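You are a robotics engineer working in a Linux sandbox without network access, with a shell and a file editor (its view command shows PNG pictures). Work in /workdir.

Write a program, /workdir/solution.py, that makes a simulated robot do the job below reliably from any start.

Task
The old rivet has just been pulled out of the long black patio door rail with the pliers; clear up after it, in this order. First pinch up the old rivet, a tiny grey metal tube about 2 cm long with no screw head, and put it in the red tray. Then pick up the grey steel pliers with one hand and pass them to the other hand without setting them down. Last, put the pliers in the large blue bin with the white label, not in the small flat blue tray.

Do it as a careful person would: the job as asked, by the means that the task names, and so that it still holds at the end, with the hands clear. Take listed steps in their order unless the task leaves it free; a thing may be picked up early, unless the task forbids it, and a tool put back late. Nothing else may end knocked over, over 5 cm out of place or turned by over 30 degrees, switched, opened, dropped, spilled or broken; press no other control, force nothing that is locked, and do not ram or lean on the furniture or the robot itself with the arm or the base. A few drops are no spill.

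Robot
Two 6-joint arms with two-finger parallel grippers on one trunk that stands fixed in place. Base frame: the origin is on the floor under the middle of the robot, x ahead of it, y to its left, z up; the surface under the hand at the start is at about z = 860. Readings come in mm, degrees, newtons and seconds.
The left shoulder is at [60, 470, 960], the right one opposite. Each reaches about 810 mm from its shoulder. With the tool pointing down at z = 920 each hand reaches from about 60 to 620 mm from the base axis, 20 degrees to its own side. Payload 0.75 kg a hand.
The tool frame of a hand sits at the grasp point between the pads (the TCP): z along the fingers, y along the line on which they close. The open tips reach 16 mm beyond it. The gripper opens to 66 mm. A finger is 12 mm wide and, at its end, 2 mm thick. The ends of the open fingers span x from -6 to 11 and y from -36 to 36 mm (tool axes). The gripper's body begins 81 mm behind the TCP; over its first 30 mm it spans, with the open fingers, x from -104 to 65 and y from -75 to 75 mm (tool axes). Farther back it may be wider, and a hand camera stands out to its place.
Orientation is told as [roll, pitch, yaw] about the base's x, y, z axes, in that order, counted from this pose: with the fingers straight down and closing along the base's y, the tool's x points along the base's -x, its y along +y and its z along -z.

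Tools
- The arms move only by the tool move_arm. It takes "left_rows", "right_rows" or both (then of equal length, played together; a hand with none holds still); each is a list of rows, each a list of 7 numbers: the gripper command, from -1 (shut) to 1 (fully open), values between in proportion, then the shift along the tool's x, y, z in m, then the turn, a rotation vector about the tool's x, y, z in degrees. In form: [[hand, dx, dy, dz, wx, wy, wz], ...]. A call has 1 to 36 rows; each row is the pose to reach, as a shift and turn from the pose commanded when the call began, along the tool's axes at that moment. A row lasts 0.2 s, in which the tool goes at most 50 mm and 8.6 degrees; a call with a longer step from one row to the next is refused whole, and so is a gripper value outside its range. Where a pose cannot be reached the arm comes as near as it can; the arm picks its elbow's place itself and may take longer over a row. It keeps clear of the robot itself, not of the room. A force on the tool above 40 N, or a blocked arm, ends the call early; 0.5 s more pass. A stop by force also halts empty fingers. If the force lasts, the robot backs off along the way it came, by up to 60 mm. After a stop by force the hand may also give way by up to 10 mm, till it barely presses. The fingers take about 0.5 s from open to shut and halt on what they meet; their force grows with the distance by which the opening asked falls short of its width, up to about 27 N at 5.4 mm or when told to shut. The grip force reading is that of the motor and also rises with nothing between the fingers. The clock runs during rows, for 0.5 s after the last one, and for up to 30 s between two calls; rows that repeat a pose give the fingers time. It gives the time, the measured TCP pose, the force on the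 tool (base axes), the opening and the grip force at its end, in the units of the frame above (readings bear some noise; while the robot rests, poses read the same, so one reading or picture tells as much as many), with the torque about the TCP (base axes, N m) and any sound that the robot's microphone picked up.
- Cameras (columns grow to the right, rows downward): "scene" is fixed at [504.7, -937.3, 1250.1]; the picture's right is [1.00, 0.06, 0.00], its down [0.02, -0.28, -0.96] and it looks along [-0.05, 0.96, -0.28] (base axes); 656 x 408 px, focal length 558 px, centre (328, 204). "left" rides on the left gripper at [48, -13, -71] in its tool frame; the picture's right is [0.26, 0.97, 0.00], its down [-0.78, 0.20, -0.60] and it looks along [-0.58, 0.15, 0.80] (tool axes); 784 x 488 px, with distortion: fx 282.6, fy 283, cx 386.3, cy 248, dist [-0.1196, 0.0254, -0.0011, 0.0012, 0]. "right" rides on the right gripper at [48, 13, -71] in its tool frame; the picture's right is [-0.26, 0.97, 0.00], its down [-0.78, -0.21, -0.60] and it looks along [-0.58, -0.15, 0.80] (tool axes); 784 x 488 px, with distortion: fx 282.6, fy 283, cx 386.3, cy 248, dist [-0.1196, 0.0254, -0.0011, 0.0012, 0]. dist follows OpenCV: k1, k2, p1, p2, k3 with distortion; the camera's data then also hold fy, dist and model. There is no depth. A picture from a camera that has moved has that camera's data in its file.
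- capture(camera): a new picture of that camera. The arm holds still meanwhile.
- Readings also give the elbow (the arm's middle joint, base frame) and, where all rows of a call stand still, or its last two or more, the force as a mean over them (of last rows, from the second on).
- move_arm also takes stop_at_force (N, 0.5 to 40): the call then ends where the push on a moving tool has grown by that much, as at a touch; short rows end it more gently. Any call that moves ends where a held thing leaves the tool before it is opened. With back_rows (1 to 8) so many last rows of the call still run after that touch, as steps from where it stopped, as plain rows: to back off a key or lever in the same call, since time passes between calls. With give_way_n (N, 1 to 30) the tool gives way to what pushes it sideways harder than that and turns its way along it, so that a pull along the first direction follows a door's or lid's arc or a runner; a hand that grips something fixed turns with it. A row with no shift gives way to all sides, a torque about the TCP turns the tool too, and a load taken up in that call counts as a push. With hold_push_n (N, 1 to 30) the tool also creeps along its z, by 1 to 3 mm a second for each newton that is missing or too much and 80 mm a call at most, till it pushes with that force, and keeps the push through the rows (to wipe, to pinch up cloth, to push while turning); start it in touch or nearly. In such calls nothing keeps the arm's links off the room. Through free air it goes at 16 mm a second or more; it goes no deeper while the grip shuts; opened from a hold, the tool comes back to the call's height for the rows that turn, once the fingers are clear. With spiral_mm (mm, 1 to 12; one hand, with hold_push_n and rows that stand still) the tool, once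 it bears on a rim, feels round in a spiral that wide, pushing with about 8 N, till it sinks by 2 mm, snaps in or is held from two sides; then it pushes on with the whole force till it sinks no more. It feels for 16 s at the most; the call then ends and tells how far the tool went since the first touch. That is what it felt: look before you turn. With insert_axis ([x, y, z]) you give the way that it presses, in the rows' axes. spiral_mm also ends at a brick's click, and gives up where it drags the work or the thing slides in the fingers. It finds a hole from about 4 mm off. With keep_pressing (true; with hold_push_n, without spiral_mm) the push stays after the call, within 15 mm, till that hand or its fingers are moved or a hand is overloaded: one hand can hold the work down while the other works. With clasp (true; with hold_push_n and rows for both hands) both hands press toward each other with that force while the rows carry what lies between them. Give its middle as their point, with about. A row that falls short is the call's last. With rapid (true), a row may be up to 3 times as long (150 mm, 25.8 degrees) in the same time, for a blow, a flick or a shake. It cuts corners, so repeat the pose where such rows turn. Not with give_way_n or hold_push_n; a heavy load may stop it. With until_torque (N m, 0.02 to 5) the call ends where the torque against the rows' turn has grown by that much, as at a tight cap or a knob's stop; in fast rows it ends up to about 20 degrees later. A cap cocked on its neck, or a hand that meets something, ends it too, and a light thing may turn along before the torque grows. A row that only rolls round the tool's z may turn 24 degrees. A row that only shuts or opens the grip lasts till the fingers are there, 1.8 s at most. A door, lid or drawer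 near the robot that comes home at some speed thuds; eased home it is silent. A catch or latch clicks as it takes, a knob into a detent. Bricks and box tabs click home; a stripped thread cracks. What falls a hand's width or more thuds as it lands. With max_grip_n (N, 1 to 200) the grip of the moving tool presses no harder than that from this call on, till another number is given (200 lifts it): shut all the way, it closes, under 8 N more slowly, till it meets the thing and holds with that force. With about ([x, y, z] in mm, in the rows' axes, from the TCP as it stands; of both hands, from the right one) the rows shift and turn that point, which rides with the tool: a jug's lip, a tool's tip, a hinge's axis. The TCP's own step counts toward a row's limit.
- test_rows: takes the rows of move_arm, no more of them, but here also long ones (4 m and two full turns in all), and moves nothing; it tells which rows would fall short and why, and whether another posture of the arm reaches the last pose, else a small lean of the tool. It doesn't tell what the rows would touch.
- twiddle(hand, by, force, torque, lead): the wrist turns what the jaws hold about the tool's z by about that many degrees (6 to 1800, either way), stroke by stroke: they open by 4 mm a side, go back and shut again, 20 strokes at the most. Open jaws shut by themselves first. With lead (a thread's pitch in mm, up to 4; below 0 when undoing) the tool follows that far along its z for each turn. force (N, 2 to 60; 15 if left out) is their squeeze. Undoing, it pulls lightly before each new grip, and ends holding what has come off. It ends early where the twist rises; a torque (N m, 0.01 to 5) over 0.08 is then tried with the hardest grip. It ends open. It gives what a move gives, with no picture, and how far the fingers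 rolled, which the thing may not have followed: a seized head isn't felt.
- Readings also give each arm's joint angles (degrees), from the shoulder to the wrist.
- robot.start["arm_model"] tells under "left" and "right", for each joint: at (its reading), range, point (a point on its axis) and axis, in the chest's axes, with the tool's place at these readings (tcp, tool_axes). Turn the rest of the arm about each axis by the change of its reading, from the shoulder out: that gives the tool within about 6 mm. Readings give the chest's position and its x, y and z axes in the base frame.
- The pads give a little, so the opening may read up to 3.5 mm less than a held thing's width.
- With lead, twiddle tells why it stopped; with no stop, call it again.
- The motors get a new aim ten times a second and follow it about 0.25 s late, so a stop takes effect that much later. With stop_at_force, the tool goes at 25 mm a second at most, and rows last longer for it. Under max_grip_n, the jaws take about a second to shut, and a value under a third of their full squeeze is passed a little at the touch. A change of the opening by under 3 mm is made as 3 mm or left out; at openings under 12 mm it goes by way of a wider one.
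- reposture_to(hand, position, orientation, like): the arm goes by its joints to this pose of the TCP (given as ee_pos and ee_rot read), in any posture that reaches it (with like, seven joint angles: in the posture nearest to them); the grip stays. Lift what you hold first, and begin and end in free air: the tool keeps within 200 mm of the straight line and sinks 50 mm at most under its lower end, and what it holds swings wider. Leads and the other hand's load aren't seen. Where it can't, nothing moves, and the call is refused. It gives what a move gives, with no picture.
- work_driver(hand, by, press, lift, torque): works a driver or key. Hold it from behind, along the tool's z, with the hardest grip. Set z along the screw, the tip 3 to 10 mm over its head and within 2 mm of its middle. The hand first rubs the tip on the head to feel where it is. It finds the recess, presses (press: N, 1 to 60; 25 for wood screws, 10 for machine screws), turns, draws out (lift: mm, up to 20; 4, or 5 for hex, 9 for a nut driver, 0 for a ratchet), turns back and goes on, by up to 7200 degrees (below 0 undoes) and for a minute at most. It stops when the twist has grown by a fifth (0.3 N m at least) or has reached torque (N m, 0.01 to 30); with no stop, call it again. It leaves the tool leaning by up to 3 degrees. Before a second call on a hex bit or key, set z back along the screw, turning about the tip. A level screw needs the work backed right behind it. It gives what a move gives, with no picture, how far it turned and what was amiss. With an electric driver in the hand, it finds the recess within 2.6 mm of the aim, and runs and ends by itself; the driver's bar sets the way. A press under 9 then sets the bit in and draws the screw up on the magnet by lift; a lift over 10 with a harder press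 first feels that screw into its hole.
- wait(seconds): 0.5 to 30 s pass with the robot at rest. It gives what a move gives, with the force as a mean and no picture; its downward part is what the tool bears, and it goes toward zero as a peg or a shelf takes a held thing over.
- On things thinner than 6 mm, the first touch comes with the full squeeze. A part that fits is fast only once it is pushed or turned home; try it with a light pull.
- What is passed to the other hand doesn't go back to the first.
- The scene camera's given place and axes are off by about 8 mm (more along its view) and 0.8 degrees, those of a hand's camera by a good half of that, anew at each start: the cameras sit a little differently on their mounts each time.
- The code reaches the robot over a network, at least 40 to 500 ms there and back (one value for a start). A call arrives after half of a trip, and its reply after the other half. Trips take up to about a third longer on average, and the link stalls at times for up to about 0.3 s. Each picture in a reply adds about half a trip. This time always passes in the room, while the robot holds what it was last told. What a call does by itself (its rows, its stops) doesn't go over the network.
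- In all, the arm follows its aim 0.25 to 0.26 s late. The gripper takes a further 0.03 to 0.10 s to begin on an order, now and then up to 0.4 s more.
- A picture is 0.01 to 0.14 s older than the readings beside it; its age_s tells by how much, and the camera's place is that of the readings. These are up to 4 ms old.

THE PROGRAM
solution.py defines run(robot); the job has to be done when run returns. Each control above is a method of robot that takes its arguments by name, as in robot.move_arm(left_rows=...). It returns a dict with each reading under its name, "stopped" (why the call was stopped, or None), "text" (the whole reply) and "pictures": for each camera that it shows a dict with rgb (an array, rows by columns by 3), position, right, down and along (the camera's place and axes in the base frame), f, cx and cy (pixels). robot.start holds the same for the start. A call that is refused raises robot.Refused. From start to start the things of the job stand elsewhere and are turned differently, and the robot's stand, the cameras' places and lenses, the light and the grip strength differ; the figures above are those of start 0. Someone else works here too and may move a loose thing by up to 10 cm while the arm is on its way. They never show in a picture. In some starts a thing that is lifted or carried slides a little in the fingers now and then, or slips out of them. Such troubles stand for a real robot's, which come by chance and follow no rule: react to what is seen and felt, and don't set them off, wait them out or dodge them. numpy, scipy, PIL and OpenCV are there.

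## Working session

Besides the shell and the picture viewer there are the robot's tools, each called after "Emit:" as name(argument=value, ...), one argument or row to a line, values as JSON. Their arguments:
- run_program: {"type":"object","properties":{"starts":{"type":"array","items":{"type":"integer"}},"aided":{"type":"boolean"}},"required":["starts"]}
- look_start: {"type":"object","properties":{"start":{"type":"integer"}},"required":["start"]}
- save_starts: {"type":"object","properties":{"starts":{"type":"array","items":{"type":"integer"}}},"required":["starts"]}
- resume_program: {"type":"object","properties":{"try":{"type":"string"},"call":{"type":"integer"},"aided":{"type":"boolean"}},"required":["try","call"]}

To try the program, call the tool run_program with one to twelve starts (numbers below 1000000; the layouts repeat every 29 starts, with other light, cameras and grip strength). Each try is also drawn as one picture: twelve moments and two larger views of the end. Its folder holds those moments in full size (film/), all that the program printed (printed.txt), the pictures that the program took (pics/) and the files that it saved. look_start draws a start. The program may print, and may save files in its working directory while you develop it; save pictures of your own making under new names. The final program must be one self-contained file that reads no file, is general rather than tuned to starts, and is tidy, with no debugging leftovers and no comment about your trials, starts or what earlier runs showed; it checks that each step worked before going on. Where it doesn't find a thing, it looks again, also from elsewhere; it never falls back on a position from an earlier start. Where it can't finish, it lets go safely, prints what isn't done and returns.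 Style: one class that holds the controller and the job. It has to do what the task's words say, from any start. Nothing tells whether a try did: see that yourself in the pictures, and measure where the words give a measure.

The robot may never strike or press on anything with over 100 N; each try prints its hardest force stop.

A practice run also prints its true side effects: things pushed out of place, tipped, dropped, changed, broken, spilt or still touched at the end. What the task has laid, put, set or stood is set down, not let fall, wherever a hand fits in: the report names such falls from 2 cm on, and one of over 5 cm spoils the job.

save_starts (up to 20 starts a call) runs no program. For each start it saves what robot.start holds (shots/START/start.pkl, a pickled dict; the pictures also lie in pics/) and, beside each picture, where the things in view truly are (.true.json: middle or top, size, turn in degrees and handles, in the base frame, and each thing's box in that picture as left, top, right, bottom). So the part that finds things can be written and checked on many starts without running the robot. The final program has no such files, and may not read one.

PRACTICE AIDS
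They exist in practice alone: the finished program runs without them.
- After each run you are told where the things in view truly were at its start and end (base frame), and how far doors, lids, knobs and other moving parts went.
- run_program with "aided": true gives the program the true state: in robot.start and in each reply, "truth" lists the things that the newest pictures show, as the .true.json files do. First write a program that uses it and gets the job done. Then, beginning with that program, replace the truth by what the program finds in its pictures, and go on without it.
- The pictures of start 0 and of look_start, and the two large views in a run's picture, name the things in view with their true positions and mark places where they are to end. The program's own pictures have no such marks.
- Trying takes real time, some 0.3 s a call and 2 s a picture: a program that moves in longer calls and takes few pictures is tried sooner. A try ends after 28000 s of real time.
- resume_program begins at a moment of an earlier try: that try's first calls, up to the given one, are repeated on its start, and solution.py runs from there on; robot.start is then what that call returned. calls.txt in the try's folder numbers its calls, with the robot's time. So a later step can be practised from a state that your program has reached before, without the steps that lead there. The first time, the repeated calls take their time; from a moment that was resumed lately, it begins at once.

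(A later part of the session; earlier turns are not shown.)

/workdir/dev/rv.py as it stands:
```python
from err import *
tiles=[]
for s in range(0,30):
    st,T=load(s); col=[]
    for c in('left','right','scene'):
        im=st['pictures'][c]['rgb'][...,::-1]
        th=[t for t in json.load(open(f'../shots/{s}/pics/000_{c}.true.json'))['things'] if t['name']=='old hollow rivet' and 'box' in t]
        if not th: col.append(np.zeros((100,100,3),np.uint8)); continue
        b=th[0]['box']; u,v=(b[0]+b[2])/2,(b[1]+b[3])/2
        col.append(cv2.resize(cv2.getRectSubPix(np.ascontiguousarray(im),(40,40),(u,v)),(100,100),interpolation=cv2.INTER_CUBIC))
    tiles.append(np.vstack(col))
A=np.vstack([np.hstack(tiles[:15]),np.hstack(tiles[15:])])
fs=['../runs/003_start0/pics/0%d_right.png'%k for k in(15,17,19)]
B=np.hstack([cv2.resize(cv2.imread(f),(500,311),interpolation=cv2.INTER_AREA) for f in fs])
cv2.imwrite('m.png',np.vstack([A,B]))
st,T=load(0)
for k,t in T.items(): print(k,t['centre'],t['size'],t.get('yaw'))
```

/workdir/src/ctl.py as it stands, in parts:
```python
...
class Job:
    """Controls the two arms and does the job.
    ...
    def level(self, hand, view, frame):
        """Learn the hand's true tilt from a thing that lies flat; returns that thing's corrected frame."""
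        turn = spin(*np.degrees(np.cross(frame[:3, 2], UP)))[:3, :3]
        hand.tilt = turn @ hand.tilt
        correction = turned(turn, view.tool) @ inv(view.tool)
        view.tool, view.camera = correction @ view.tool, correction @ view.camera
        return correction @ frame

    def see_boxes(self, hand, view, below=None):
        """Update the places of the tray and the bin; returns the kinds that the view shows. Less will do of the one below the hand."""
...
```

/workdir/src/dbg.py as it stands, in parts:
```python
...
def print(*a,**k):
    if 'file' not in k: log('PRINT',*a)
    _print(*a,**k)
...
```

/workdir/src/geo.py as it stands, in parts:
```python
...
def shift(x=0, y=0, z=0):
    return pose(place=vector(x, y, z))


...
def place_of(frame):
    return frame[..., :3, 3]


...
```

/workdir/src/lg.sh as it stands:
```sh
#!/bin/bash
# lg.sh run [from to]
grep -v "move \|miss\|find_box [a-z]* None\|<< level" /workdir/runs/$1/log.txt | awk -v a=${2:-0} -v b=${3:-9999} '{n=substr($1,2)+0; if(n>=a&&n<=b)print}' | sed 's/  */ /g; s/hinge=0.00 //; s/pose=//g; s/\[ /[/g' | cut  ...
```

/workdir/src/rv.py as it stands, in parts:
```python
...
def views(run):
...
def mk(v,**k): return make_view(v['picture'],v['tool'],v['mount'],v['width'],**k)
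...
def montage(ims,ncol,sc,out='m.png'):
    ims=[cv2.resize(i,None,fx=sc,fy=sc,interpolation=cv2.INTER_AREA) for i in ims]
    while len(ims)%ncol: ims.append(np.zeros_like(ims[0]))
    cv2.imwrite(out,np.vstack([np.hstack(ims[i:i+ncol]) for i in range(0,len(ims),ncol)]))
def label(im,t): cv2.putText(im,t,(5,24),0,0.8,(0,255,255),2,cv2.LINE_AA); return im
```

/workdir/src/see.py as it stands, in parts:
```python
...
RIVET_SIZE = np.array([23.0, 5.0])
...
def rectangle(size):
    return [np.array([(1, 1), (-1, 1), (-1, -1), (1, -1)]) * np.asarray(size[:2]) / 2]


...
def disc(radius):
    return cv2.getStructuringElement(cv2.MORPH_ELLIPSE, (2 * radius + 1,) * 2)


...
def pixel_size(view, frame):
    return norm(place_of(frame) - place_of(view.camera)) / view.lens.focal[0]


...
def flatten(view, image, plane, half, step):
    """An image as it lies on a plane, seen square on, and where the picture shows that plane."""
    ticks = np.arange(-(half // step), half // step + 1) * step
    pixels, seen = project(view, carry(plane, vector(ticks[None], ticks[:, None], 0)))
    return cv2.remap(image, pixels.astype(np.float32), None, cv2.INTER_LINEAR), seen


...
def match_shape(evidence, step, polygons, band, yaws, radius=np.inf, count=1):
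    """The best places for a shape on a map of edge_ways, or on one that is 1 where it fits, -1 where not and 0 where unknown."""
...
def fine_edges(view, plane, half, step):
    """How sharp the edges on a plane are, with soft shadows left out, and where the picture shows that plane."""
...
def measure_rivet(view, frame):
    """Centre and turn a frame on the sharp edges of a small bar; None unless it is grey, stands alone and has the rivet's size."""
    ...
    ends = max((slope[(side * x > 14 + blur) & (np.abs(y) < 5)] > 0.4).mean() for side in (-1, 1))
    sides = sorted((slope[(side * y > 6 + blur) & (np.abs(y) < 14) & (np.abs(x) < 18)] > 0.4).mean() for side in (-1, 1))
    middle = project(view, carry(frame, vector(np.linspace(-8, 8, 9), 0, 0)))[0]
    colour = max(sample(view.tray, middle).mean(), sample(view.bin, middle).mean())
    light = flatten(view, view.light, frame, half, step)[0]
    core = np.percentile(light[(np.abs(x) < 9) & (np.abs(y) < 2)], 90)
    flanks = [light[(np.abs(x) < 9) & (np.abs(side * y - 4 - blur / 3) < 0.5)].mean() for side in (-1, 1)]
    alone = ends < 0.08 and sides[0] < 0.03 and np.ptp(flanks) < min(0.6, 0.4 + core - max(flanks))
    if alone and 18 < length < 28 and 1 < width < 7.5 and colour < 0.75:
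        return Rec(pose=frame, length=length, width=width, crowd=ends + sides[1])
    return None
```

Emit:
run_program(
  starts=[5,6,9,11,13,14],
  aided=true,
)

```text
start 5: the program ran to its end; ended at 180 s after 73 calls; force stops 0; side effects: rivet near was dropped, not set down; old hollow rivet was let fall 13 cm into its place; picture: runs/015_start5/film.png
truly, at the start (base frame, mm): old hollow rivet middle [370.0, 20.0, 862.0], turned -90.0 degrees; red scrap tray middle [440.0, -164.0, 875.0], turned 38.0 degrees; slip-joint pliers middle [601.0, -180.0, 866.0], turned 103.0 degrees; blue roller bin middle [535.0, 119.0, 890.0], turned -3.0 degrees; old slotted screw middle [379.0, 204.0, 898.0], turned 0.0 degrees; worn door roller middle [369.0, 242.0, 896.0], turned -91.0 degrees; worn wheel at the rail's vice end middle [360.0, 263.0, 897.0], turned to 0.0 degrees (shut 0.0, open 360.0); driver chuck middle [353.0, -279.0, 885.0], turned to -0.0 degrees (shut 0.0, open 360.0); torque collar middle [351.0, -306.0, 885.0], turned to 80.0 degrees (shut 0.0, open 240.0); direction switch middle [319.0, -356.0, 885.0], slid to 14.0 (shut 0.0, open 14.0); driver trigger middle [389.0, -344.0, 885.0], slid to -0.0 (shut 0.0, open 8.0); cordless driver middle [399.0, -370.0, 885.0], turned 86.0 degrees; deck board offcut middle [388.0, 384.0, 872.0], turned -90.0 degrees; pliers handle middle [574.0, -174.0, 864.0], turned to 11.0 degrees (shut 0.0, open 26.0); orange-latched battery middle [483.0, -376.0, 885.0], turned 86.0 degrees
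truly, at the end (base frame, mm): old hollow rivet middle [418.0, -164.0, 866.0], turned -179.0 degrees; red scrap tray middle [440.0, -164.0, 875.0], turned 38.0 degrees; slip-joint pliers middle [527.0, 121.0, 869.0], turned 124.0 degrees; blue roller bin middle [535.0, 119.0, 890.0], turned -3.0 degrees; direction switch middle [319.0, -356.0, 885.0], slid to 14.0 (shut 0.0, open 14.0); torque collar middle [351.0, -306.0, 885.0], turned to 80.0 degrees (shut 0.0, open 240.0); cordless driver middle [399.0, -370.0, 885.0], turned 86.0 degrees; driver chuck middle [353.0, -279.0, 885.0], turned to -0.0 degrees (shut 0.0, open 360.0); driver trigger middle [389.0, -344.0, 885.0], slid to -0.0 (shut 0.0, open 8.0); deck board offcut middle [388.0, 384.0, 872.0], turned -90.0 degrees; orange-latched battery middle [483.0, -376.0, 885.0], turned 86.0 degrees; orange front battery latch middle [493.0, -348.0, 885.0], turned to -0.0 degrees (shut 0.0, open 7.0); orange rear battery latch middle [489.0, -404.0, 885.0], turned to -0.0 degrees (shut 0.0, open 7.0); patio door rail middle [379.0, 620.0, 898.0], turned -90.0 degrees; pliers handle middle [535.0, 137.0, 871.0], turned to 0.0 degrees (shut 0.0, open 26.0)
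truly, parts that move: worn wheel at the rail's vice end turns from 0 (shut) to 360 (open) degrees: 0 at the start, 0 to 0 on the way, 0 at the end; driver chuck turns from 0 (shut) to 360 (open) degrees: -0 at the start, -0 to -0 on the way, -0 at the end; torque collar turns from 0 (shut) to 240 (open) degrees: 80 at the start, 80 to 80 on the way, 80 at the end; direction switch slides from 0 (shut) to 14 (open) mm: 14 at the start, 14 to 14 on the way, 14 at the end; driver trigger slides from 0 (shut) to 8 (open) mm: -0 at the start, -0 to -0 on the way, -0 at the end; pliers handle turns from 0 (shut) to 26 (open) degrees: 11 at the start, -0 to 26 on the way, 0 at the end; nylon roller wheel turns from 0 (shut) to 360 (open) degrees: -0 at the start, -0 to -0 on the way, -0 at the end; orange front battery latch turns from 0 (shut) to 7 (open) degrees: -0 at the start, -0 to -0 on the way, -0 at the end
Trying again: the rivet slipped out of the right hand.
Done: put the rivet in the red tray
Done: pass the pliers to the other hand
Done: put the pliers in the blue bin
Done: take the hands clear

start 6: the program ran to its end; ended at 192 s after 72 calls; force stops 0; side effects: rivet near was dropped, not set down; old hollow rivet was let fall 13 cm into its place; picture: runs/015_start6/film.png
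truly, at the start (base frame, mm): old hollow rivet middle [370.0, -80.0, 862.0], turned -90.0 degrees; red scrap tray middle [406.0, -191.0, 875.0], turned 65.0 degrees; slip-joint pliers middle [588.0, -222.0, 866.0], turned 77.0 degrees; blue roller bin middle [542.0, 21.0, 890.0], turned 96.0 degrees; old slotted screw middle [379.0, 104.0, 898.0], turned 0.0 degrees; worn door roller middle [369.0, 142.0, 896.0], turned -91.0 degrees; worn wheel at the rail's vice end middle [359.0, 163.0, 897.0], turned to 0.0 degrees (shut 0.0, open 360.0); driver chuck middle [353.0, -378.0, 885.0], turned to -0.0 degrees (shut 0.0, open 360.0); torque collar middle [352.0, -406.0, 885.0], turned to 80.0 degrees (shut 0.0, open 240.0); deck board offcut middle [388.0, 284.0, 872.0], turned -90.0 degrees; direction switch middle [319.0, -456.0, 885.0], slid to 14.0 (shut 0.0, open 14.0); driver trigger middle [389.0, -444.0, 885.0], slid to -0.0 (shut 0.0, open 8.0); pliers handle middle [567.0, -205.0, 864.0], turned to 11.0 degrees (shut 0.0, open 26.0); cordless driver middle [399.0, -470.0, 885.0], turned 86.0 degrees; orange front battery latch middle [493.0, -448.0, 885.0], turned to -0.0 degrees (shut 0.0, open 7.0); orange-latched battery middle [483.0, -476.0, 885.0], turned 86.0 degrees
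truly, at the end (base frame, mm): old hollow rivet middle [437.0, -193.0, 866.0], turned -155.0 degrees; red scrap tray middle [463.0, -192.0, 875.0], turned 64.0 degrees; slip-joint pliers middle [539.0, 15.0, 869.0], turned 150.0 degrees; blue roller bin middle [542.0, 21.0, 890.0], turned 96.0 degrees; driver chuck middle [353.0, -378.0, 885.0], turned to -0.0 degrees (shut 0.0, open 360.0); torque collar middle [352.0, -406.0, 885.0], turned to 80.0 degrees (shut 0.0, open 240.0); direction switch middle [319.0, -456.0, 885.0], slid to 14.0 (shut 0.0, open 14.0); driver trigger middle [389.0, -444.0, 885.0], slid to -0.0 (shut 0.0, open 8.0); cordless driver middle [399.0, -470.0, 885.0], turned 86.0 degrees; deck board offcut middle [388.0, 284.0, 872.0], turned -90.0 degrees; patio door rail middle [379.0, 520.0, 898.0], turned -90.0 degrees; worn wheel at the rail's vice end middle [359.0, 163.0, 897.0], turned to 0.0 degrees (shut 0.0, open 360.0); orange front battery latch middle [493.0, -448.0, 885.0], turned to -0.0 degrees (shut 0.0, open 7.0); orange-latched battery middle [483.0, -476.0, 885.0], turned 86.0 degrees; old slotted screw middle [379.0, 104.0, 898.0], turned 0.0 degrees
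truly, parts that move: worn wheel at the rail's vice end turns from 0 (shut) to 360 (open) degrees: 0 at the start, 0 to 0 on the way, 0 at the end; driver chuck turns from 0 (shut) to 360 (open) degrees: -0 at the start, -0 to -0 on the way, -0 at the end; torque collar turns from 0 (shut) to 240 (open) degrees: 80 at the start, 80 to 80 on the way, 80 at the end; direction switch slides from 0 (shut) to 14 (open) mm: 14 at the start, 14 to 14 on the way, 14 at the end; driver trigger slides from 0 (shut) to 8 (open) mm: -0 at the start, -0 to -0 on the way, -0 at the end; pliers handle turns from 0 (shut) to 26 (open) degrees: 11 at the start, -0 to 11.3 on the way, 0 at the end; orange front battery latch turns from 0 (shut) to 7 (open) degrees: -0 at the start, -0 to -0 on the way, -0 at the end; nylon roller wheel turns from 0 (shut) to 360 (open) degrees: -0 at the start, -0 to -0 on the way, -0 at the end
Trying again: the rivet slipped out of the right hand.
Done: put the rivet in the red tray
Done: pass the pliers to the other hand
Done: put the pliers in the blue bin
Done: take the hands clear

start 9: the program ran to its end; ended at 677 s after 260 calls; force stops 0; side effects: scrap tray was pushed out of place; rivet near was dropped, not set down; old hollow rivet was let fall 7 cm into its place; picture: runs/015_start9/film.png
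truly, at the start (base frame, mm): old hollow rivet middle [370.0, -80.0, 862.0], turned -90.0 degrees; red scrap tray middle [440.0, -241.0, 875.0], turned 99.0 degrees; slip-joint pliers middle [659.0, -223.0, 866.0], turned -97.0 degrees; blue roller bin middle [539.0, 37.0, 890.0], turned -163.0 degrees; patio door rail middle [379.0, 520.0, 898.0], turned -90.0 degrees; driver chuck middle [353.0, -379.0, 885.0], turned to -0.0 degrees (shut 0.0, open 360.0); deck board offcut middle [388.0, 284.0, 872.0], turned -90.0 degrees; torque collar middle [351.0, -406.0, 885.0], turned to 80.0 degrees (shut 0.0, open 240.0); direction switch middle [319.0, -456.0, 885.0], slid to 14.0 (shut 0.0, open 14.0); driver trigger middle [389.0, -444.0, 885.0], slid to -0.0 (shut 0.0, open 8.0); old slotted screw middle [379.0, 104.0, 898.0], turned 0.0 degrees; cordless driver middle [399.0, -470.0, 885.0], turned 86.0 degrees; worn wheel at the rail's vice end middle [359.0, 163.0, 897.0], turned to 0.0 degrees (shut 0.0, open 360.0); worn door roller middle [369.0, 142.0, 896.0], turned -91.0 degrees; orange front battery latch middle [493.0, -448.0, 885.0], turned to -0.0 degrees (shut 0.0, open 7.0); orange-latched battery middle [483.0, -476.0, 885.0], turned 86.0 degrees
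truly, at the end (base frame, mm): red scrap tray middle [461.0, -289.0, 875.0], turned 104.0 degrees; slip-joint pliers middle [659.0, -223.0, 866.0], turned -97.0 degrees; blue roller bin middle [539.0, 37.0, 890.0], turned -163.0 degrees; driver chuck middle [353.0, -379.0, 885.0], turned to -0.0 degrees (shut 0.0, open 360.0); torque collar middle [351.0, -406.0, 885.0], turned to 80.0 degrees (shut 0.0, open 240.0); direction switch middle [319.0, -456.0, 885.0], slid to 14.0 (shut 0.0, open 14.0); deck board offcut middle [388.0, 284.0, 872.0], turned -90.0 degrees; driver trigger middle [389.0, -444.0, 885.0], slid to -0.0 (shut 0.0, open 8.0); cordless driver middle [399.0, -470.0, 885.0], turned 86.0 degrees; patio door rail middle [379.0, 520.0, 898.0], turned -90.0 degrees; orange front battery latch middle [493.0, -448.0, 885.0], turned to -0.0 degrees (shut 0.0, open 7.0); orange-latched battery middle [483.0, -476.0, 885.0], turned 86.0 degrees; old slotted screw middle [379.0, 104.0, 898.0], turned 0.0 degrees
truly, parts that move: driver chuck turns from 0 (shut) to 360 (open) degrees: -0 at the start, -0 to -0 on the way, -0 at the end; torque collar turns from 0 (shut) to 240 (open) degrees: 80 at the start, 80 to 80 on the way, 80 at the end; direction switch slides from 0 (shut) to 14 (open) mm: 14 at the start, 14 to 14 on the way, 14 at the end; driver trigger slides from 0 (shut) to 8 (open) mm: -0 at the start, -0 to -0 on the way, -0 at the end; worn wheel at the rail's vice end turns from 0 (shut) to 360 (open) degrees: 0 at the start, 0 to 0 on the way, 0 at the end; orange front battery latch turns from 0 (shut) to 7 (open) degrees: -0 at the start, -0 to -0 on the way, -0 at the end; nylon roller wheel turns from 0 (shut) to 360 (open) degrees: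 -0 at the start, -0 to -0 on the way, -0 at the end; pliers handle turns from 0 (shut) to 26 (open) degrees: 11 at the start, 11 to 11 on the way, 11 at the end
Trying again: the rivet slipped out of the right hand.
Not done: put the rivet in the red tray
Not done: pass the pliers to the other hand
Not done: put the pliers in the blue bin
Done: take the hands clear

start 11: the program ran to its end; ended at 195 s after 72 calls; force stops 0; side effects: rivet near was dropped, not set down; old hollow rivet was let fall 12 cm into its place; picture: runs/015_start11/film.png
truly, at the start (base frame, mm): old hollow rivet middle [370.0, -30.0, 862.0], turned -90.0 degrees; red scrap tray middle [394.0, -174.0, 875.0], turned -23.0 degrees; slip-joint pliers middle [625.0, -139.0, 866.0], turned 165.0 degrees; blue roller bin middle [540.0, 131.0, 890.0], turned 82.0 degrees; old slotted screw middle [379.0, 154.0, 898.0], turned 0.0 degrees; worn door roller middle [369.0, 192.0, 896.0], turned -91.0 degrees; worn wheel at the rail's vice end middle [359.0, 213.0, 897.0], turned to 0.0 degrees (shut 0.0, open 360.0); driver chuck middle [353.0, -329.0, 885.0], turned to -0.0 degrees (shut 0.0, open 360.0); torque collar middle [351.0, -356.0, 885.0], turned to 80.0 degrees (shut 0.0, open 240.0); direction switch middle [319.0, -406.0, 885.0], slid to 14.0 (shut 0.0, open 14.0); deck board offcut middle [388.0, 334.0, 872.0], turned -90.0 degrees; driver trigger middle [389.0, -394.0, 885.0], slid to -0.0 (shut 0.0, open 8.0); cordless driver middle [399.0, -420.0, 885.0], turned 86.0 degrees; orange front battery latch middle [493.0, -398.0, 885.0], turned to -0.0 degrees (shut 0.0, open 7.0); pliers handle middle [607.0, -159.0, 864.0], turned to 11.0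 degrees (shut 0.0, open 26.0); orange-latched battery middle [483.0, -426.0, 885.0], turned 86.0 degrees
truly, at the end (base frame, mm): old hollow rivet middle [401.0, -178.0, 866.0], turned -45.0 degrees; red scrap tray middle [394.0, -174.0, 875.0], turned -23.0 degrees; slip-joint pliers middle [533.0, 130.0, 869.0], turned 136.0 degrees; blue roller bin middle [540.0, 131.0, 890.0], turned 82.0 degrees; direction switch middle [319.0, -406.0, 885.0], slid to 14.0 (shut 0.0, open 14.0); torque collar middle [351.0, -356.0, 885.0], turned to 80.0 degrees (shut 0.0, open 240.0); driver chuck middle [353.0, -329.0, 885.0], turned to -0.0 degrees (shut 0.0, open 360.0); cordless driver middle [399.0, -420.0, 885.0], turned 86.0 degrees; driver trigger middle [389.0, -394.0, 885.0], slid to -0.0 (shut 0.0, open 8.0); deck board offcut middle [388.0, 334.0, 872.0], turned -90.0 degrees; patio door rail middle [379.0, 570.0, 898.0], turned -90.0 degrees; orange front battery latch middle [493.0, -398.0, 885.0], turned to -0.0 degrees (shut 0.0, open 7.0); orange-latched battery middle [483.0, -426.0, 885.0], turned 86.0 degrees; pliers handle middle [537.0, 147.0, 871.0], turned to -0.0 degrees (shut 0.0, open 26.0)
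truly, parts that move: worn wheel at the rail's vice end turns from 0 (shut) to 360 (open) degrees: 0 at the start, 0 to 0 on the way, 0 at the end; driver chuck turns from 0 (shut) to 360 (open) degrees: -0 at the start, -0 to -0 on the way, -0 at the end; torque collar turns from 0 (shut) to 240 (open) degrees: 80 at the start, 80 to 80 on the way, 80 at the end; direction switch slides from 0 (shut) to 14 (open) mm: 14 at the start, 14 to 14 on the way, 14 at the end; driver trigger slides from 0 (shut) to 8 (open) mm: -0 at the start, -0 to -0 on the way, -0 at the end; orange front battery latch turns from 0 (shut) to 7 (open) degrees: -0 at the start, -0 to -0 on the way, -0 at the end; pliers handle turns from 0 (shut) to 26 (open) degrees: 11 at the start, 0 to 26 on the way, -0 at the end; nylon roller wheel turns from 0 (shut) to 360 (open) degrees: -0 at the start, -0 to -0 on the way, -0 at the end
Trying again: the rivet slipped out of the right hand.
Done: put the rivet in the red tray
Done: pass the pliers to the other hand
Done: put the pliers in the blue bin
Done: take the hands clear

start 13: the program ran to its end; ended at 221 s after 77 calls; force stops 0; side effects: rivet near was dropped, not set down; old hollow rivet was let fall 10 cm into its place; picture: runs/015_start13/film.png
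truly, at the start (base frame, mm): red scrap tray middle [467.0, -200.0, 875.0], turned -28.0 degrees; slip-joint pliers middle [671.0, -326.0, 866.0], turned 132.0 degrees; blue roller bin middle [578.0, 105.0, 890.0], turned 176.0 degrees; old slotted screw middle [429.0, 154.0, 898.0], turned 0.0 degrees; worn wheel at the rail's vice end middle [409.0, 213.0, 897.0], turned to 0.0 degrees (shut 0.0, open 360.0); worn door roller middle [419.0, 192.0, 896.0], turned -91.0 degrees; driver chuck middle [403.0, -329.0, 885.0], turned to -0.0 degrees (shut 0.0, open 360.0); torque collar middle [401.0, -356.0, 885.0], turned to 80.0 degrees (shut 0.0, open 240.0); deck board offcut middle [438.0, 334.0, 872.0], turned -90.0 degrees; direction switch middle [369.0, -406.0, 885.0], slid to 14.0 (shut 0.0, open 14.0); driver trigger middle [439.0, -394.0, 885.0], slid to -0.0 (shut 0.0, open 8.0); cordless driver middle [449.0, -420.0, 885.0], turned 86.0 degrees
truly, at the end (base frame, mm): old hollow rivet middle [371.0, -90.0, 862.0], turned 69.0 degrees; red scrap tray middle [467.0, -200.0, 875.0], turned -28.0 degrees; slip-joint pliers middle [671.0, -326.0, 866.0], turned 132.0 degrees; blue roller bin middle [578.0, 105.0, 890.0], turned 176.0 degrees; direction switch middle [369.0, -406.0, 885.0], slid to 14.0 (shut 0.0, open 14.0); torque collar middle [401.0, -356.0, 885.0], turned to 80.0 degrees (shut 0.0, open 240.0); driver chuck middle [403.0, -329.0, 885.0], turned to -0.0 degrees (shut 0.0, open 360.0); cordless driver middle [449.0, -420.0, 885.0], turned 86.0 degrees; driver trigger middle [439.0, -394.0, 885.0], slid to -0.0 (shut 0.0, open 8.0); deck board offcut middle [438.0, 334.0, 872.0], turned -90.0 degrees; patio door rail middle [429.0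, 570.0, 898.0], turned -90.0 degrees; orange front battery latch middle [543.0, -398.0, 885.0], turned to -0.0 degrees (shut 0.0, open 7.0); orange-latched battery middle [533.0, -426.0, 885.0], turned 86.0 degrees
truly, parts that move: worn wheel at the rail's vice end turns from 0 (shut) to 360 (open) degrees: 0 at the start, 0 to 0 on the way, 0 at the end; driver chuck turns from 0 (shut) to 360 (open) degrees: -0 at the start, -0 to -0 on the way, -0 at the end; torque collar turns from 0 (shut) to 240 (open) degrees: 80 at the start, 80 to 80 on the way, 80 at the end; direction switch slides from 0 (shut) to 14 (open) mm: 14 at the start, 14 to 14 on the way, 14 at the end; driver trigger slides from 0 (shut) to 8 (open) mm: -0 at the start, -0 to -0 on the way, -0 at the end; orange front battery latch turns from 0 (shut) to 7 (open) degrees: -0 at the start, -0 to -0 on the way, -0 at the end; pliers handle turns from 0 (shut) to 26 (open) degrees: 11 at the start, 11 to 11 on the way, 11 at the end; nylon roller wheel turns from 0 (shut) to 360 (open) degrees: -0 at the start, -0 to -0 on the way, -0 at the end
Trying again: the rivet slipped out of the right hand.
Giving up: the rivet was not found.
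Not done: put the rivet in the red tray
Not done: pass the pliers to the other hand
Not done: put the pliers in the blue bin
Done: take the hands clear

start 14: the program ran to its end; ended at 194 s after 75 calls; force stops 2, the hardest at 40 N; side effects: rivet near was dropped, not set down; old hollow rivet was let fall 12 cm into its place; picture: runs/015_start14/film.png
truly, at the start (base frame, mm): old hollow rivet middle [370.0, -30.0, 862.0], turned -90.0 degrees; red scrap tray middle [406.0, -142.0, 875.0], turned 90.0 degrees; slip-joint pliers middle [669.0, -372.0, 866.0], turned 142.0 degrees; blue roller bin middle [530.0, 50.0, 890.0], turned -90.0 degrees; old slotted screw middle [379.0, 154.0, 898.0], turned 0.0 degrees; worn door roller middle [369.0, 192.0, 896.0], turned -91.0 degrees; worn wheel at the rail's vice end middle [359.0, 213.0, 897.0], turned to 0.0 degrees (shut 0.0, open 360.0); driver chuck middle [353.0, -329.0, 885.0], turned to -0.0 degrees (shut 0.0, open 360.0); torque collar middle [351.0, -356.0, 885.0], turned to 80.0 degrees (shut 0.0, open 240.0); deck board offcut middle [388.0, 334.0, 872.0], turned -90.0 degrees; direction switch middle [319.0, -406.0, 885.0], slid to 14.0 (shut 0.0, open 14.0); driver trigger middle [389.0, -394.0, 885.0], slid to -0.0 (shut 0.0, open 8.0); cordless driver middle [399.0, -420.0, 885.0], turned 86.0 degrees; orange front battery latch middle [493.0, -398.0, 885.0], turned to -0.0 degrees (shut 0.0, open 7.0); orange-latched battery middle [483.0, -426.0, 885.0], turned 86.0 degrees
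truly, at the end (base frame, mm): old hollow rivet middle [422.0, -137.0, 866.0], turned 119.0 degrees; red scrap tray middle [406.0, -142.0, 875.0], turned 90.0 degrees; slip-joint pliers middle [521.0, 50.0, 869.0], turned 145.0 degrees; blue roller bin middle [530.0, 50.0, 890.0], turned -90.0 degrees; direction switch middle [319.0, -406.0, 885.0], slid to 14.0 (shut 0.0, open 14.0); torque collar middle [351.0, -356.0, 885.0], turned to 80.0 degrees (shut 0.0, open 240.0); driver chuck middle [353.0, -329.0, 885.0], turned to -0.0 degrees (shut 0.0, open 360.0); cordless driver middle [399.0, -420.0, 885.0], turned 86.0 degrees; driver trigger middle [389.0, -394.0, 885.0], slid to -0.0 (shut 0.0, open 8.0); worn wheel at the rail's vice end middle [359.0, 213.0, 897.0], turned to 0.0 degrees (shut 0.0, open 360.0); orange front battery latch middle [493.0, -398.0, 885.0], turned to -0.0 degrees (shut 0.0, open 7.0); patio door rail middle [379.0, 570.0, 898.0], turned -90.0 degrees; orange-latched battery middle [483.0, -426.0, 885.0], turned 86.0 degrees
truly, parts that move: worn wheel at the rail's vice end turns from 0 (shut) to 360 (open) degrees: 0 at the start, 0 to 0 on the way, 0 at the end; driver chuck turns from 0 (shut) to 360 (open) degrees: -0 at the start, -0 to -0 on the way, -0 at the end; torque collar turns from 0 (shut) to 240 (open) degrees: 80 at the start, 80 to 80 on the way, 80 at the end; direction switch slides from 0 (shut) to 14 (open) mm: 14 at the start, 14 to 14 on the way, 14 at the end; driver trigger slides from 0 (shut) to 8 (open) mm: -0 at the start, -0 to -0 on the way, -0 at the end; orange front battery latch turns from 0 (shut) to 7 (open) degrees: -0 at the start, -0 to -0 on the way, -0 at the end; nylon roller wheel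 turns from 0 (shut) to 360 (open) degrees: -0 at the start, -0 to -0 on the way, -0 at the end; steel roller wheel turns from 0 (shut) to 360 (open) degrees: -0 at the start, -0 to -0 on the way, -0 at the end
Trying again: the rivet slipped out of the right hand.
Trying again: stopped in row 5 (right hand): the force on the tool passed its limit at 40 N (the readings are from after the stop); the commanded pose is now the measured one.
Trying again: stopped in row 5 (right hand): the force on the tool passed its limit at 40 N (the readings are from after the stop); the commanded pose is now the measured one.
Done: put the rivet in the red tray
Done: pass the pliers to the other hand
Done: put the pliers in the blue bin
Done: take the hands clear
```

```bash
cd /workdir/src; W=210 ./lg.sh 015_start13 12 40 | grep -v "find_box\|rivet_drop" | head -30; echo; W=230 ./lg.sh 015_start9 12 110 | grep -v "find_box\|rivet_drop\|foreign" | head -70
```

```text
[13] << touch None
[14] << seize 3.70 True
[14] << pinch_rivet None
[14] >> bring right tray (130, 60)
[16] FAULT at [456.1 -109.3 983.6]
[18] PRINT Trying again: the rivet slipped out of the right hand.
[18] >> locate_rivet
[20] foreign_area tray 0
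[20] find_rivets []
[22] foreign_area tray 0
[22] find_rivets [{<[374.6 -81.4 862.5] [0. 0. 158.7]> length=24.95 width=4.16 crowd=0.03 score=0.47}]
[22] << locate_rivet <[374.6 -81.4 860. ] [0. 0. 158.7]>
[22] << rivet_grasp {tool=<[3. -2.3 19.6] [-172. 20. 0.]> cost=7.38}
[22] << rivet_grasp {tool=<[-8.1 -1.1 17. ] [-176. -20. 0.]> cost=2.33}
[22] >> pinch_rivet right <[374.6 -81.4 860. ] [0. 0. 158.7]>
[22] << rivet_grasp {tool=<[-8.1 -1.1 17. ] [-176. -20. 0.]> cost=2.33}
[25] find_rivets []
[25] << pinch_rivet None
[25] >> locate_rivet
[28] foreign_area tray 0
[28] find_rivets []
[30] foreign_area tray 0
[30] find_rivets []
[32] foreign_area tray 0
[32] find_rivets [{<[301.8 -60.8 862.5] [0. 0. 85.3]> length=27.64 width=3.49 crowd=0.04 score=0.42}]
[32] << locate_rivet <[301.8 -60.8 860. ] [0. 0. 85.3]>
[32] << rivet_grasp {tool=<[-1.3 2.3 18.7] [172. 5. -0.]> cost=4.08}
[32] << rivet_grasp {tool=<[-0.2 2.3 19.1] [-172. 10. -180.]> cost=3.26}
[32] >> pinch_rivet right <[301.8 -60.8 860. ] [0. 0. 85.3]>
[32] << rivet_grasp {tool=<[-0.2 2.3 19.1] [-172. 10. -180.]> cost=3.26}

[13] << touch None
[14] << seize 3.40 True
[14] << pinch_rivet None
[14] >> bring right tray (130, 60)
[16] FAULT at [413.7 -149.3 980. ]
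[18] PRINT Trying again: the rivet slipped out of the right hand.
[18] >> locate_rivet
[20] find_rivets [{<[411.5 -155.9 862.5] [0. 0. 33.9]> length=20.47 width=2.65 crowd=0.02 score=0.65}]
[20] << locate_rivet <[411.5 -155.9 860. ] [0. 0. 33.9]>
[20] << rivet_grasp {tool=<[2.4 9.5 21.4] [152. 35. 24.]> cost=13.95}
[20] << rivet_grasp {tool=<[5.3 6.9 19.8] [-160. -15. -168.]> cost=7.71}
[20] >> pinch_rivet right <[411.5 -155.9 860. ] [0. 0. 33.9]>
[20] << rivet_grasp {tool=<[5.3 6.9 19.8] [-160. -15. -168.]> cost=7.71}
[23] find_rivets [{<[411.6 -154.2 862.5] [0. 0. 33.1]> length=22.04 width=4.22 crowd=0.00 score=0.71}]
[25] find_rivets [{<[412. -153.3 862.5] [0. 0. 32.8]> length=23.73 width=3.93 crowd=0.00 score=0.67}]
[29] << touch None
[32] << seize 21.30 False
[32] << pinch_rivet None
[32] >> locate_rivet
[35] find_rivets []
[37] find_rivets [{<[424.2 -174.6 862.5] [0. 0. 30.8]> length=22.05 width=3.90 crowd=0.12 score=0.54}]
[37] << locate_rivet <[424.2 -174.6 860. ] [0. 0. 30.8]>
[37] << rivet_grasp {tool=<[2.7 10.7 21. ] [148. 40. 24.]> cost=140.30}
[37] << rivet_grasp {tool=<[2.4 7.7 22.1] [152. 20. -0.]> cost=47.95}
[37] >> pinch_rivet right <[424.2 -174.6 860. ] [0. 0. 30.8]>
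[37] << rivet_grasp {tool=<[2.4 7.7 22.1] [152. 20. -0.]> cost=47.95}
[42] find_rivets []
[42] << pinch_rivet None
[42] >> locate_rivet
[46] find_rivets []
[48] find_rivets [{<[423.2 -174.9 862.5] [0. 0. 32.5]> length=21.81 width=4.00 crowd=0.20 score=0.48}]
[48] << locate_rivet <[423.2 -174.9 860. ] [0. 0. 32.5]>
[48] << rivet_grasp {tool=<[2.7 10.7 21. ] [148. 40. 24.]> cost=86.75}
[48] << rivet_grasp {tool=<[3.8 7.6 20.4] [-156. -10. -168.]> cost=49.01}
[48] >> pinch_rivet right <[423.2 -174.9 860. ] [0. 0. 32.5]>
[48] << rivet_grasp {tool=<[3.8 7.6 20.4] [-156. -10. -168.]> cost=49.01}
[51] find_rivets [{<[423.5 -171.9 862.5] [0. 0. -150.9]> length=22.73 width=4.25 crowd=0.01 score=0.57}]
[56] find_rivets [{<[423.8 -171. 862.5] [0. 0. 29.]> length=24.35 width=4.88 crowd=0.00 score=0.55}]
[58] << touch None
[61] << seize 23.20 False
[61] << pinch_rivet None
[61] >> locate_rivet
[64] find_rivets [{<[420.2 -166.7 862.5] [0. 0. -161.5]> length=20.49 width=2.67 crowd=0.29 score=0.60}]
[64] << locate_rivet <[420.2 -166.7 860. ] [0. 0. -161.5]>
[64] << rivet_grasp {tool=<[1.7 -10.3 21.5] [-148. 35. -24.]> cost=32.88}
[64] << rivet_grasp {tool=<[-0.1 -6.8 21.7] [-156. 15. -12.]> cost=24.14}
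[64] >> pinch_rivet right <[420.2 -166.7 860. ] [0. 0. -161.5]>
[64] << rivet_grasp {tool=<[-0.1 -6.8 21.7] [-156. 15. -12.]> cost=24.14}
[67] find_rivets [{<[424.5 -166.3 862.5] [0. 0. -162.8]> length=23.65 width=3.86 crowd=0.09 score=0.59}]
[69] find_rivets [{<[424. -166.2 862.5] [0. 0. -163.3]> length=25.06 width=5.26 crowd=0.09 score=0.52}]
[72] << touch None
[75] << seize 19.80 False
[75] << pinch_rivet None
[75] >> locate_rivet
[78] find_rivets [{<[417.9 -177.6 862.5] [0. 0. 6.3]> length=21.98 width=2.67 crowd=0.01 score=0.65}]
[78] << locate_rivet <[417.9 -177.6 860. ] [0. 0. 6.3]>
[78] << rivet_grasp {tool=<[-3.5 10. 20.8] [-152. 40. 156.]> cost=28.14}
[78] << rivet_grasp {tool=<[-5.3 6.7 20.4] [156. -10. -0.]> cost=15.01}
[78] >> pinch_rivet right <[417.9 -177.6 860. ] [0. 0. 6.3]>
[78] << rivet_grasp {tool=<[-5.3 6.7 20.4] [156. -10. -0.]> cost=15.01}
[81] find_rivets [{<[417.5 -177.3 862.5] [0. 0. 9.6]> length=23.35 width=3.55 crowd=0.00 score=0.70}]
[83] find_rivets [{<[416.8 -177. 862.5] [0. 0. 10.5]> length=24.03 width=3.90 crowd=0.00 score=0.64}]
[86] << touch None
[89] << seize 19.80 False
[89] << pinch_rivet None
[89] >> locate_rivet
[92] find_rivets [{<[419.3 -190.2 862.5] [0. 0. 12.3]> length=21.65 width=2.98 crowd=0.00 score=0.65}]
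[92] << locate_rivet <[419.3 -190.2 860. ] [0. 0. 12.3]>
[92] << rivet_grasp {tool=<[-6.5 12.4 17.4] [148. -40. -24.]> cost=101.26}
[92] << rivet_grasp {tool=<[5.3 6.7 20.4] [-156. -10. -180.]> cost=7.51}
```

```bash
cd /workdir/src; cat > t29.py <<'E'
from rv import *
ims=[]
for spec in sys.argv[1:]:
    run,calls=spec.split(':'); calls=[int(c) for c in calls.split(',')]
    for v in views(run):
        if v['call'] in calls: ims.append(label(v['picture']['rgb'][...,::-1].copy(),f"{run[9:]} {v['call']}"))
montage(ims,3,0.8)
E
python3 t29.py 015_start13:20,22,25,28,30 015_start9:20,25,35,37; grep -v "find_box\|rivet_drop\|foreign" ../runs/015_start9/log.txt | awk '{n=substr($1,2)+0; if(n>=24&&n<=33)print}' | sed 's/  */ /g; s/hinge=0.00 //; s/pose=//g; s/\[ /[/g' | cut -c1-150 | grep move; grep "find_box tray {" ../runs/015_start9/log.txt | head -8 | cut -c1-130
```

```text
[24] move r t 56.90 [409.5, -138.0, 895.2] [-20.4, 15.8, 45.1] F [2.1, 3.2, -1.5] w 66.10 21.70 g 0.20 
[26] move r t 59.50 [413.3, -143.9, 883.4] [-20.4, 15.4, 44.8] F [4.9, 6.7, 5.0] w 66.10 21.70 g 0.10 
[27] move r t 60.70 [413.5, -144.1, 881.7] [-20.6, 15.6, 44.8] F [-10.5, -11.5, 4.5] w 66.10 21.30 g 0.10 
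[28] move r t 61.90 [413.5, -144.1, 881.6] [-20.7, 15.7, 44.7] F [-14.8, -15.7, 6.9] w 66.10 21.30 g 0.00 
[29] move r t 63.10 [413.5, -144.0, 881.6] [-20.8, 15.8, 44.7] F [-13.0, -14.5, 8.6] w 66.10 21.30 g 0.10 
[30] move r t 64.90 [412.3, -143.3, 880.3] [-20.8, 16.1, 44.7] F [-12.7, -14.5, 8.6] w 66.10 12.90 g 0.00 
[31] move r t 66.70 [413.3, -144.4, 877.9] [-21.1, 16.3, 44.6] F [1.0, 3.6, 11.6] w 66.10 0.00 g 25.80 
[32] move r t 69.30 [420.5, -150.7, 882.1] [-21.9, 15.9, 43.8] F [6.2, 0.2, 5.6] w 66.10 21.30 g 0.10 
[33] move r t 72.70 [418.1, -128.0, 986.1] [-21.8, 15.7, 43.7] F [-5.7, -5.8, -2.1] w 66.10 22.00 g 0.00 
[0]    find_box tray {pose=<[ 449.4 -249.7  857.7] [  1.5   1.2 101. ]> hinge=0.00 shown=1.00 fit=0.99 gain=12.09}
[3]    find_box tray {pose=<[ 455.6 -243.3  859.5] [ -1.4   0.1 101.5]> hinge=0.00 shown=0.86 fit=0.92 gain=19.02}
[20]    find_box tray {pose=<[ 446.6 -243.4  858.4] [  0.2  -0.4 101.2]> hinge=0.00 shown=0.93 fit=0.96 gain=20.42}
[35]    find_box tray {pose=<[ 450.4 -249.6  859. ] [  0.1  -0.  100.4]> hinge=0.00 shown=0.92 fit=0.96 gain=20.07}
[37]    find_box tray {pose=<[ 451.1 -251.8  858.4] [ -0.1  -0.4 100.6]> hinge=0.00 shown=0.74 fit=0.96 gain=12.38}
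[46]    find_box tray {pose=<[ 448.9 -250.1  859.7] [  0.3   1.  100.3]> hinge=0.00 shown=0.94 fit=0.99 gain=21.55}
[48]    find_box tray {pose=<[ 450.1 -250.3  856.6] [ -0.2  -1.1 100.6]> hinge=0.00 shown=0.80 fit=0.95 gain=14.35}
[64]    find_box tray {pose=<[ 455.5 -251.9  859.9] [  0.2   1.  100.5]> hinge=0.00 shown=0.93 fit=0.98 gain=21.11}
```

View /workdir/src/m.png

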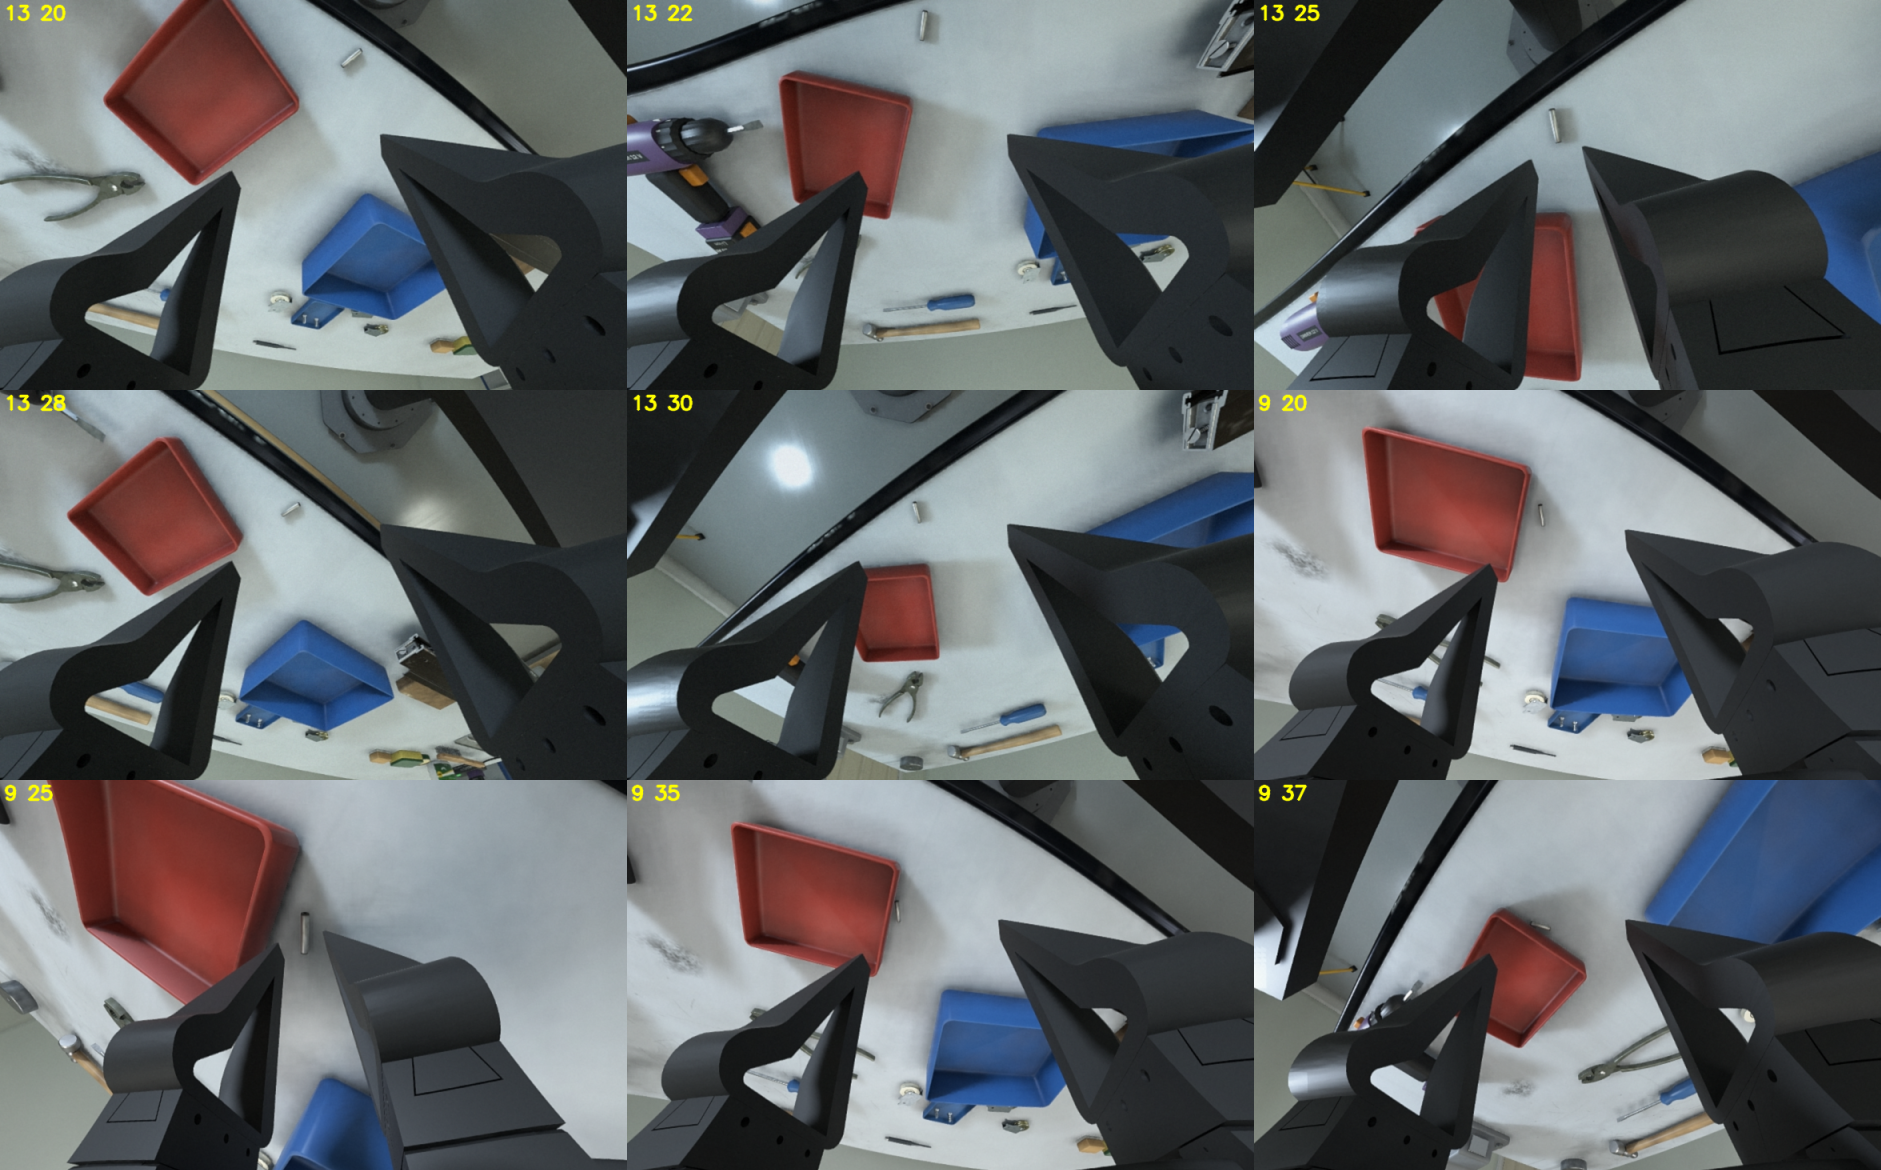

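```bash
cd /workdir/src; cat t14.py; cat > t30.py <<'E'
from rv import *
import see,inspect
src=inspect.getsource(see.measure_rivet).replace("    if alone and","    print('      at',place_of(frame),'len %.1f w %.1f ends %.2f sides %.2f %.2f colour %.2f flanks %.2f core %.2f'%(length,width,ends,*sides,colour,np.ptp(flanks),core-max(flanks)))\n    if alone and")
exec(src,vars(see))
run=sys.argv[1]; calls=[int(c) for c in sys.argv[2].split(',')]; x,y=map(float,sys.argv[3].split(','))
ims=[]
for v in views(run):
    if v['call'] not in calls: continue
    view=mk(v); Job.see_boxes(Rec(places={},level=lambda h,v,f:Job.level(None,h,v,f)),Rec(tilt=np.eye(3)),view)
    plane=shift(x,y,862.5)
    slope, seen = fine_edges(view, plane, 60, 1.0)
    slope = cv2.morphologyEx(slope, cv2.MORPH_CLOSE, disc(2))
    thr=0.015 + 6 * np.median(slope[seen])
    evidence = (2 * np.clip(slope / thr, 0, 1) - 1) * seen
    sc,spot=match_shape(evidence, 1.0, rectangle(RIVET_SIZE + 1.5), 6, np.arange(0, 180, 10), 30, 1)[0]
    print(v['call'],'score %.2f thr %.3f px %.2f'%(sc,thr,pixel_size(view,plane))); r=see.measure_rivet(view,plane@spot)
    l=flatten(view,view.light,plane,60,1.0)[0]; l=np.clip((l-np.median(l))*200+160,0,255)
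    ims+=[cv2.cvtColor(np.uint8(i),cv2.COLOR_GRAY2BGR) for i in (l,evidence*127+128)]
montage(ims,4,3)
E
python3 t30.py 015_start13 20,22,25,28,30 372,-86
```

```text
from rv import *
from off import load
from multiprocessing import Pool
def one(a):
    out=[]
    if isinstance(a,str):
        for v in views(a):
            if v.get('truth') is None: continue
            c=np.array(v['truth']['old hollow rivet']['centre']); view=mk(v,held=v.get('held',()))
            aim=carry(view.camera,np.array([0,0,1.]))-place_of(view.camera)
            if aim[2]>-0.3: continue
            t=carry(v['tool'],TIP); sp=shift(t[0],t[1],860)
            rs=find_rivets(view,sp,260); sh=project(view,c[None])[1][0] and abs(c[2]-862)<2 and norm(c[:2]-t[:2])<230
            if rs or sh: out.append(f"{a} {v['name']} shown={sh} d={norm(c-place_of(view.camera)):.0f} "+' '.join(f"[{norm(place_of(r.pose)-c):.0f} s{r.score:.2f} {r.length:.1f}x{r.width:.1f} c{r.crowd:.2f}]" for r in rs))
    else:
        st,T=load(a); c=np.array(T.get('old hollow rivet',{'centre':[0,0,0.]})['centre'])
        for h in('right','left'):
            p=st['pictures'][h]; tool=read_pose(st,h); nom=inv(tool)@camera_of(p); m,q=calibrate_mount(p,nom,st[h+'_grip_width'])
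            view=make_view(p,tool,m,st[h+'_grip_width']); sh=project(view,c[None])[1][0]
            rs=find_rivets(view,shift(450,0,860),260)
            out.append(f"{a} {h} shown={sh} d={norm(c-place_of(view.camera)):.0f} "+' '.join(f"[{norm(place_of(r.pose)-c):.0f} s{r.score:.2f} {r.length:.1f}x{r.width:.1f} c{r.crowd:.2f}]" for r in rs))
    return out
if __name__=='__main__':
    cv2.setNumThreads(1)
    with Pool(2) as P:
        for o in P.imap(one,sys.argv[1:] or ['009_start7','009_start19','009_start17','009_start0']+list(range(0,29))): print('\n'.join(o))
20 score 0.57 thr 0.070 px 0.85
      at [372.6 -85.  862.5] len 28.2 w 6.7 ends 0.89 sides 0.03 0.19 colour 0.00 flanks 0.27 core 0.13
22 score 0.52 thr 0.066 px 0.81
      at [374.7 -81.3 862.5] len 25.0 w 4.2 ends 0.00 sides 0.01 0.03 colour 0.00 flanks 0.25 core 0.20
25 score 0.56 thr 0.093 px 0.54
      at [370.9 -84.  862.5] len 29.5 w 8.8 ends 0.90 sides 0.08 0.20 colour 0.00 flanks 0.34 core 0.12
28 score 0.63 thr 0.069 px 0.88
      at [374.3 -84.9 862.5] len 22.4 w 3.6 ends 0.58 sides 0.00 0.09 colour 0.00 flanks 0.16 core 0.12
30 score 0.59 thr 0.066 px 0.88
      at [374.6 -85.2 862.5] len 22.7 w 4.0 ends 0.56 sides 0.00 0.10 colour 0.00 flanks 0.26 core 0.11
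```

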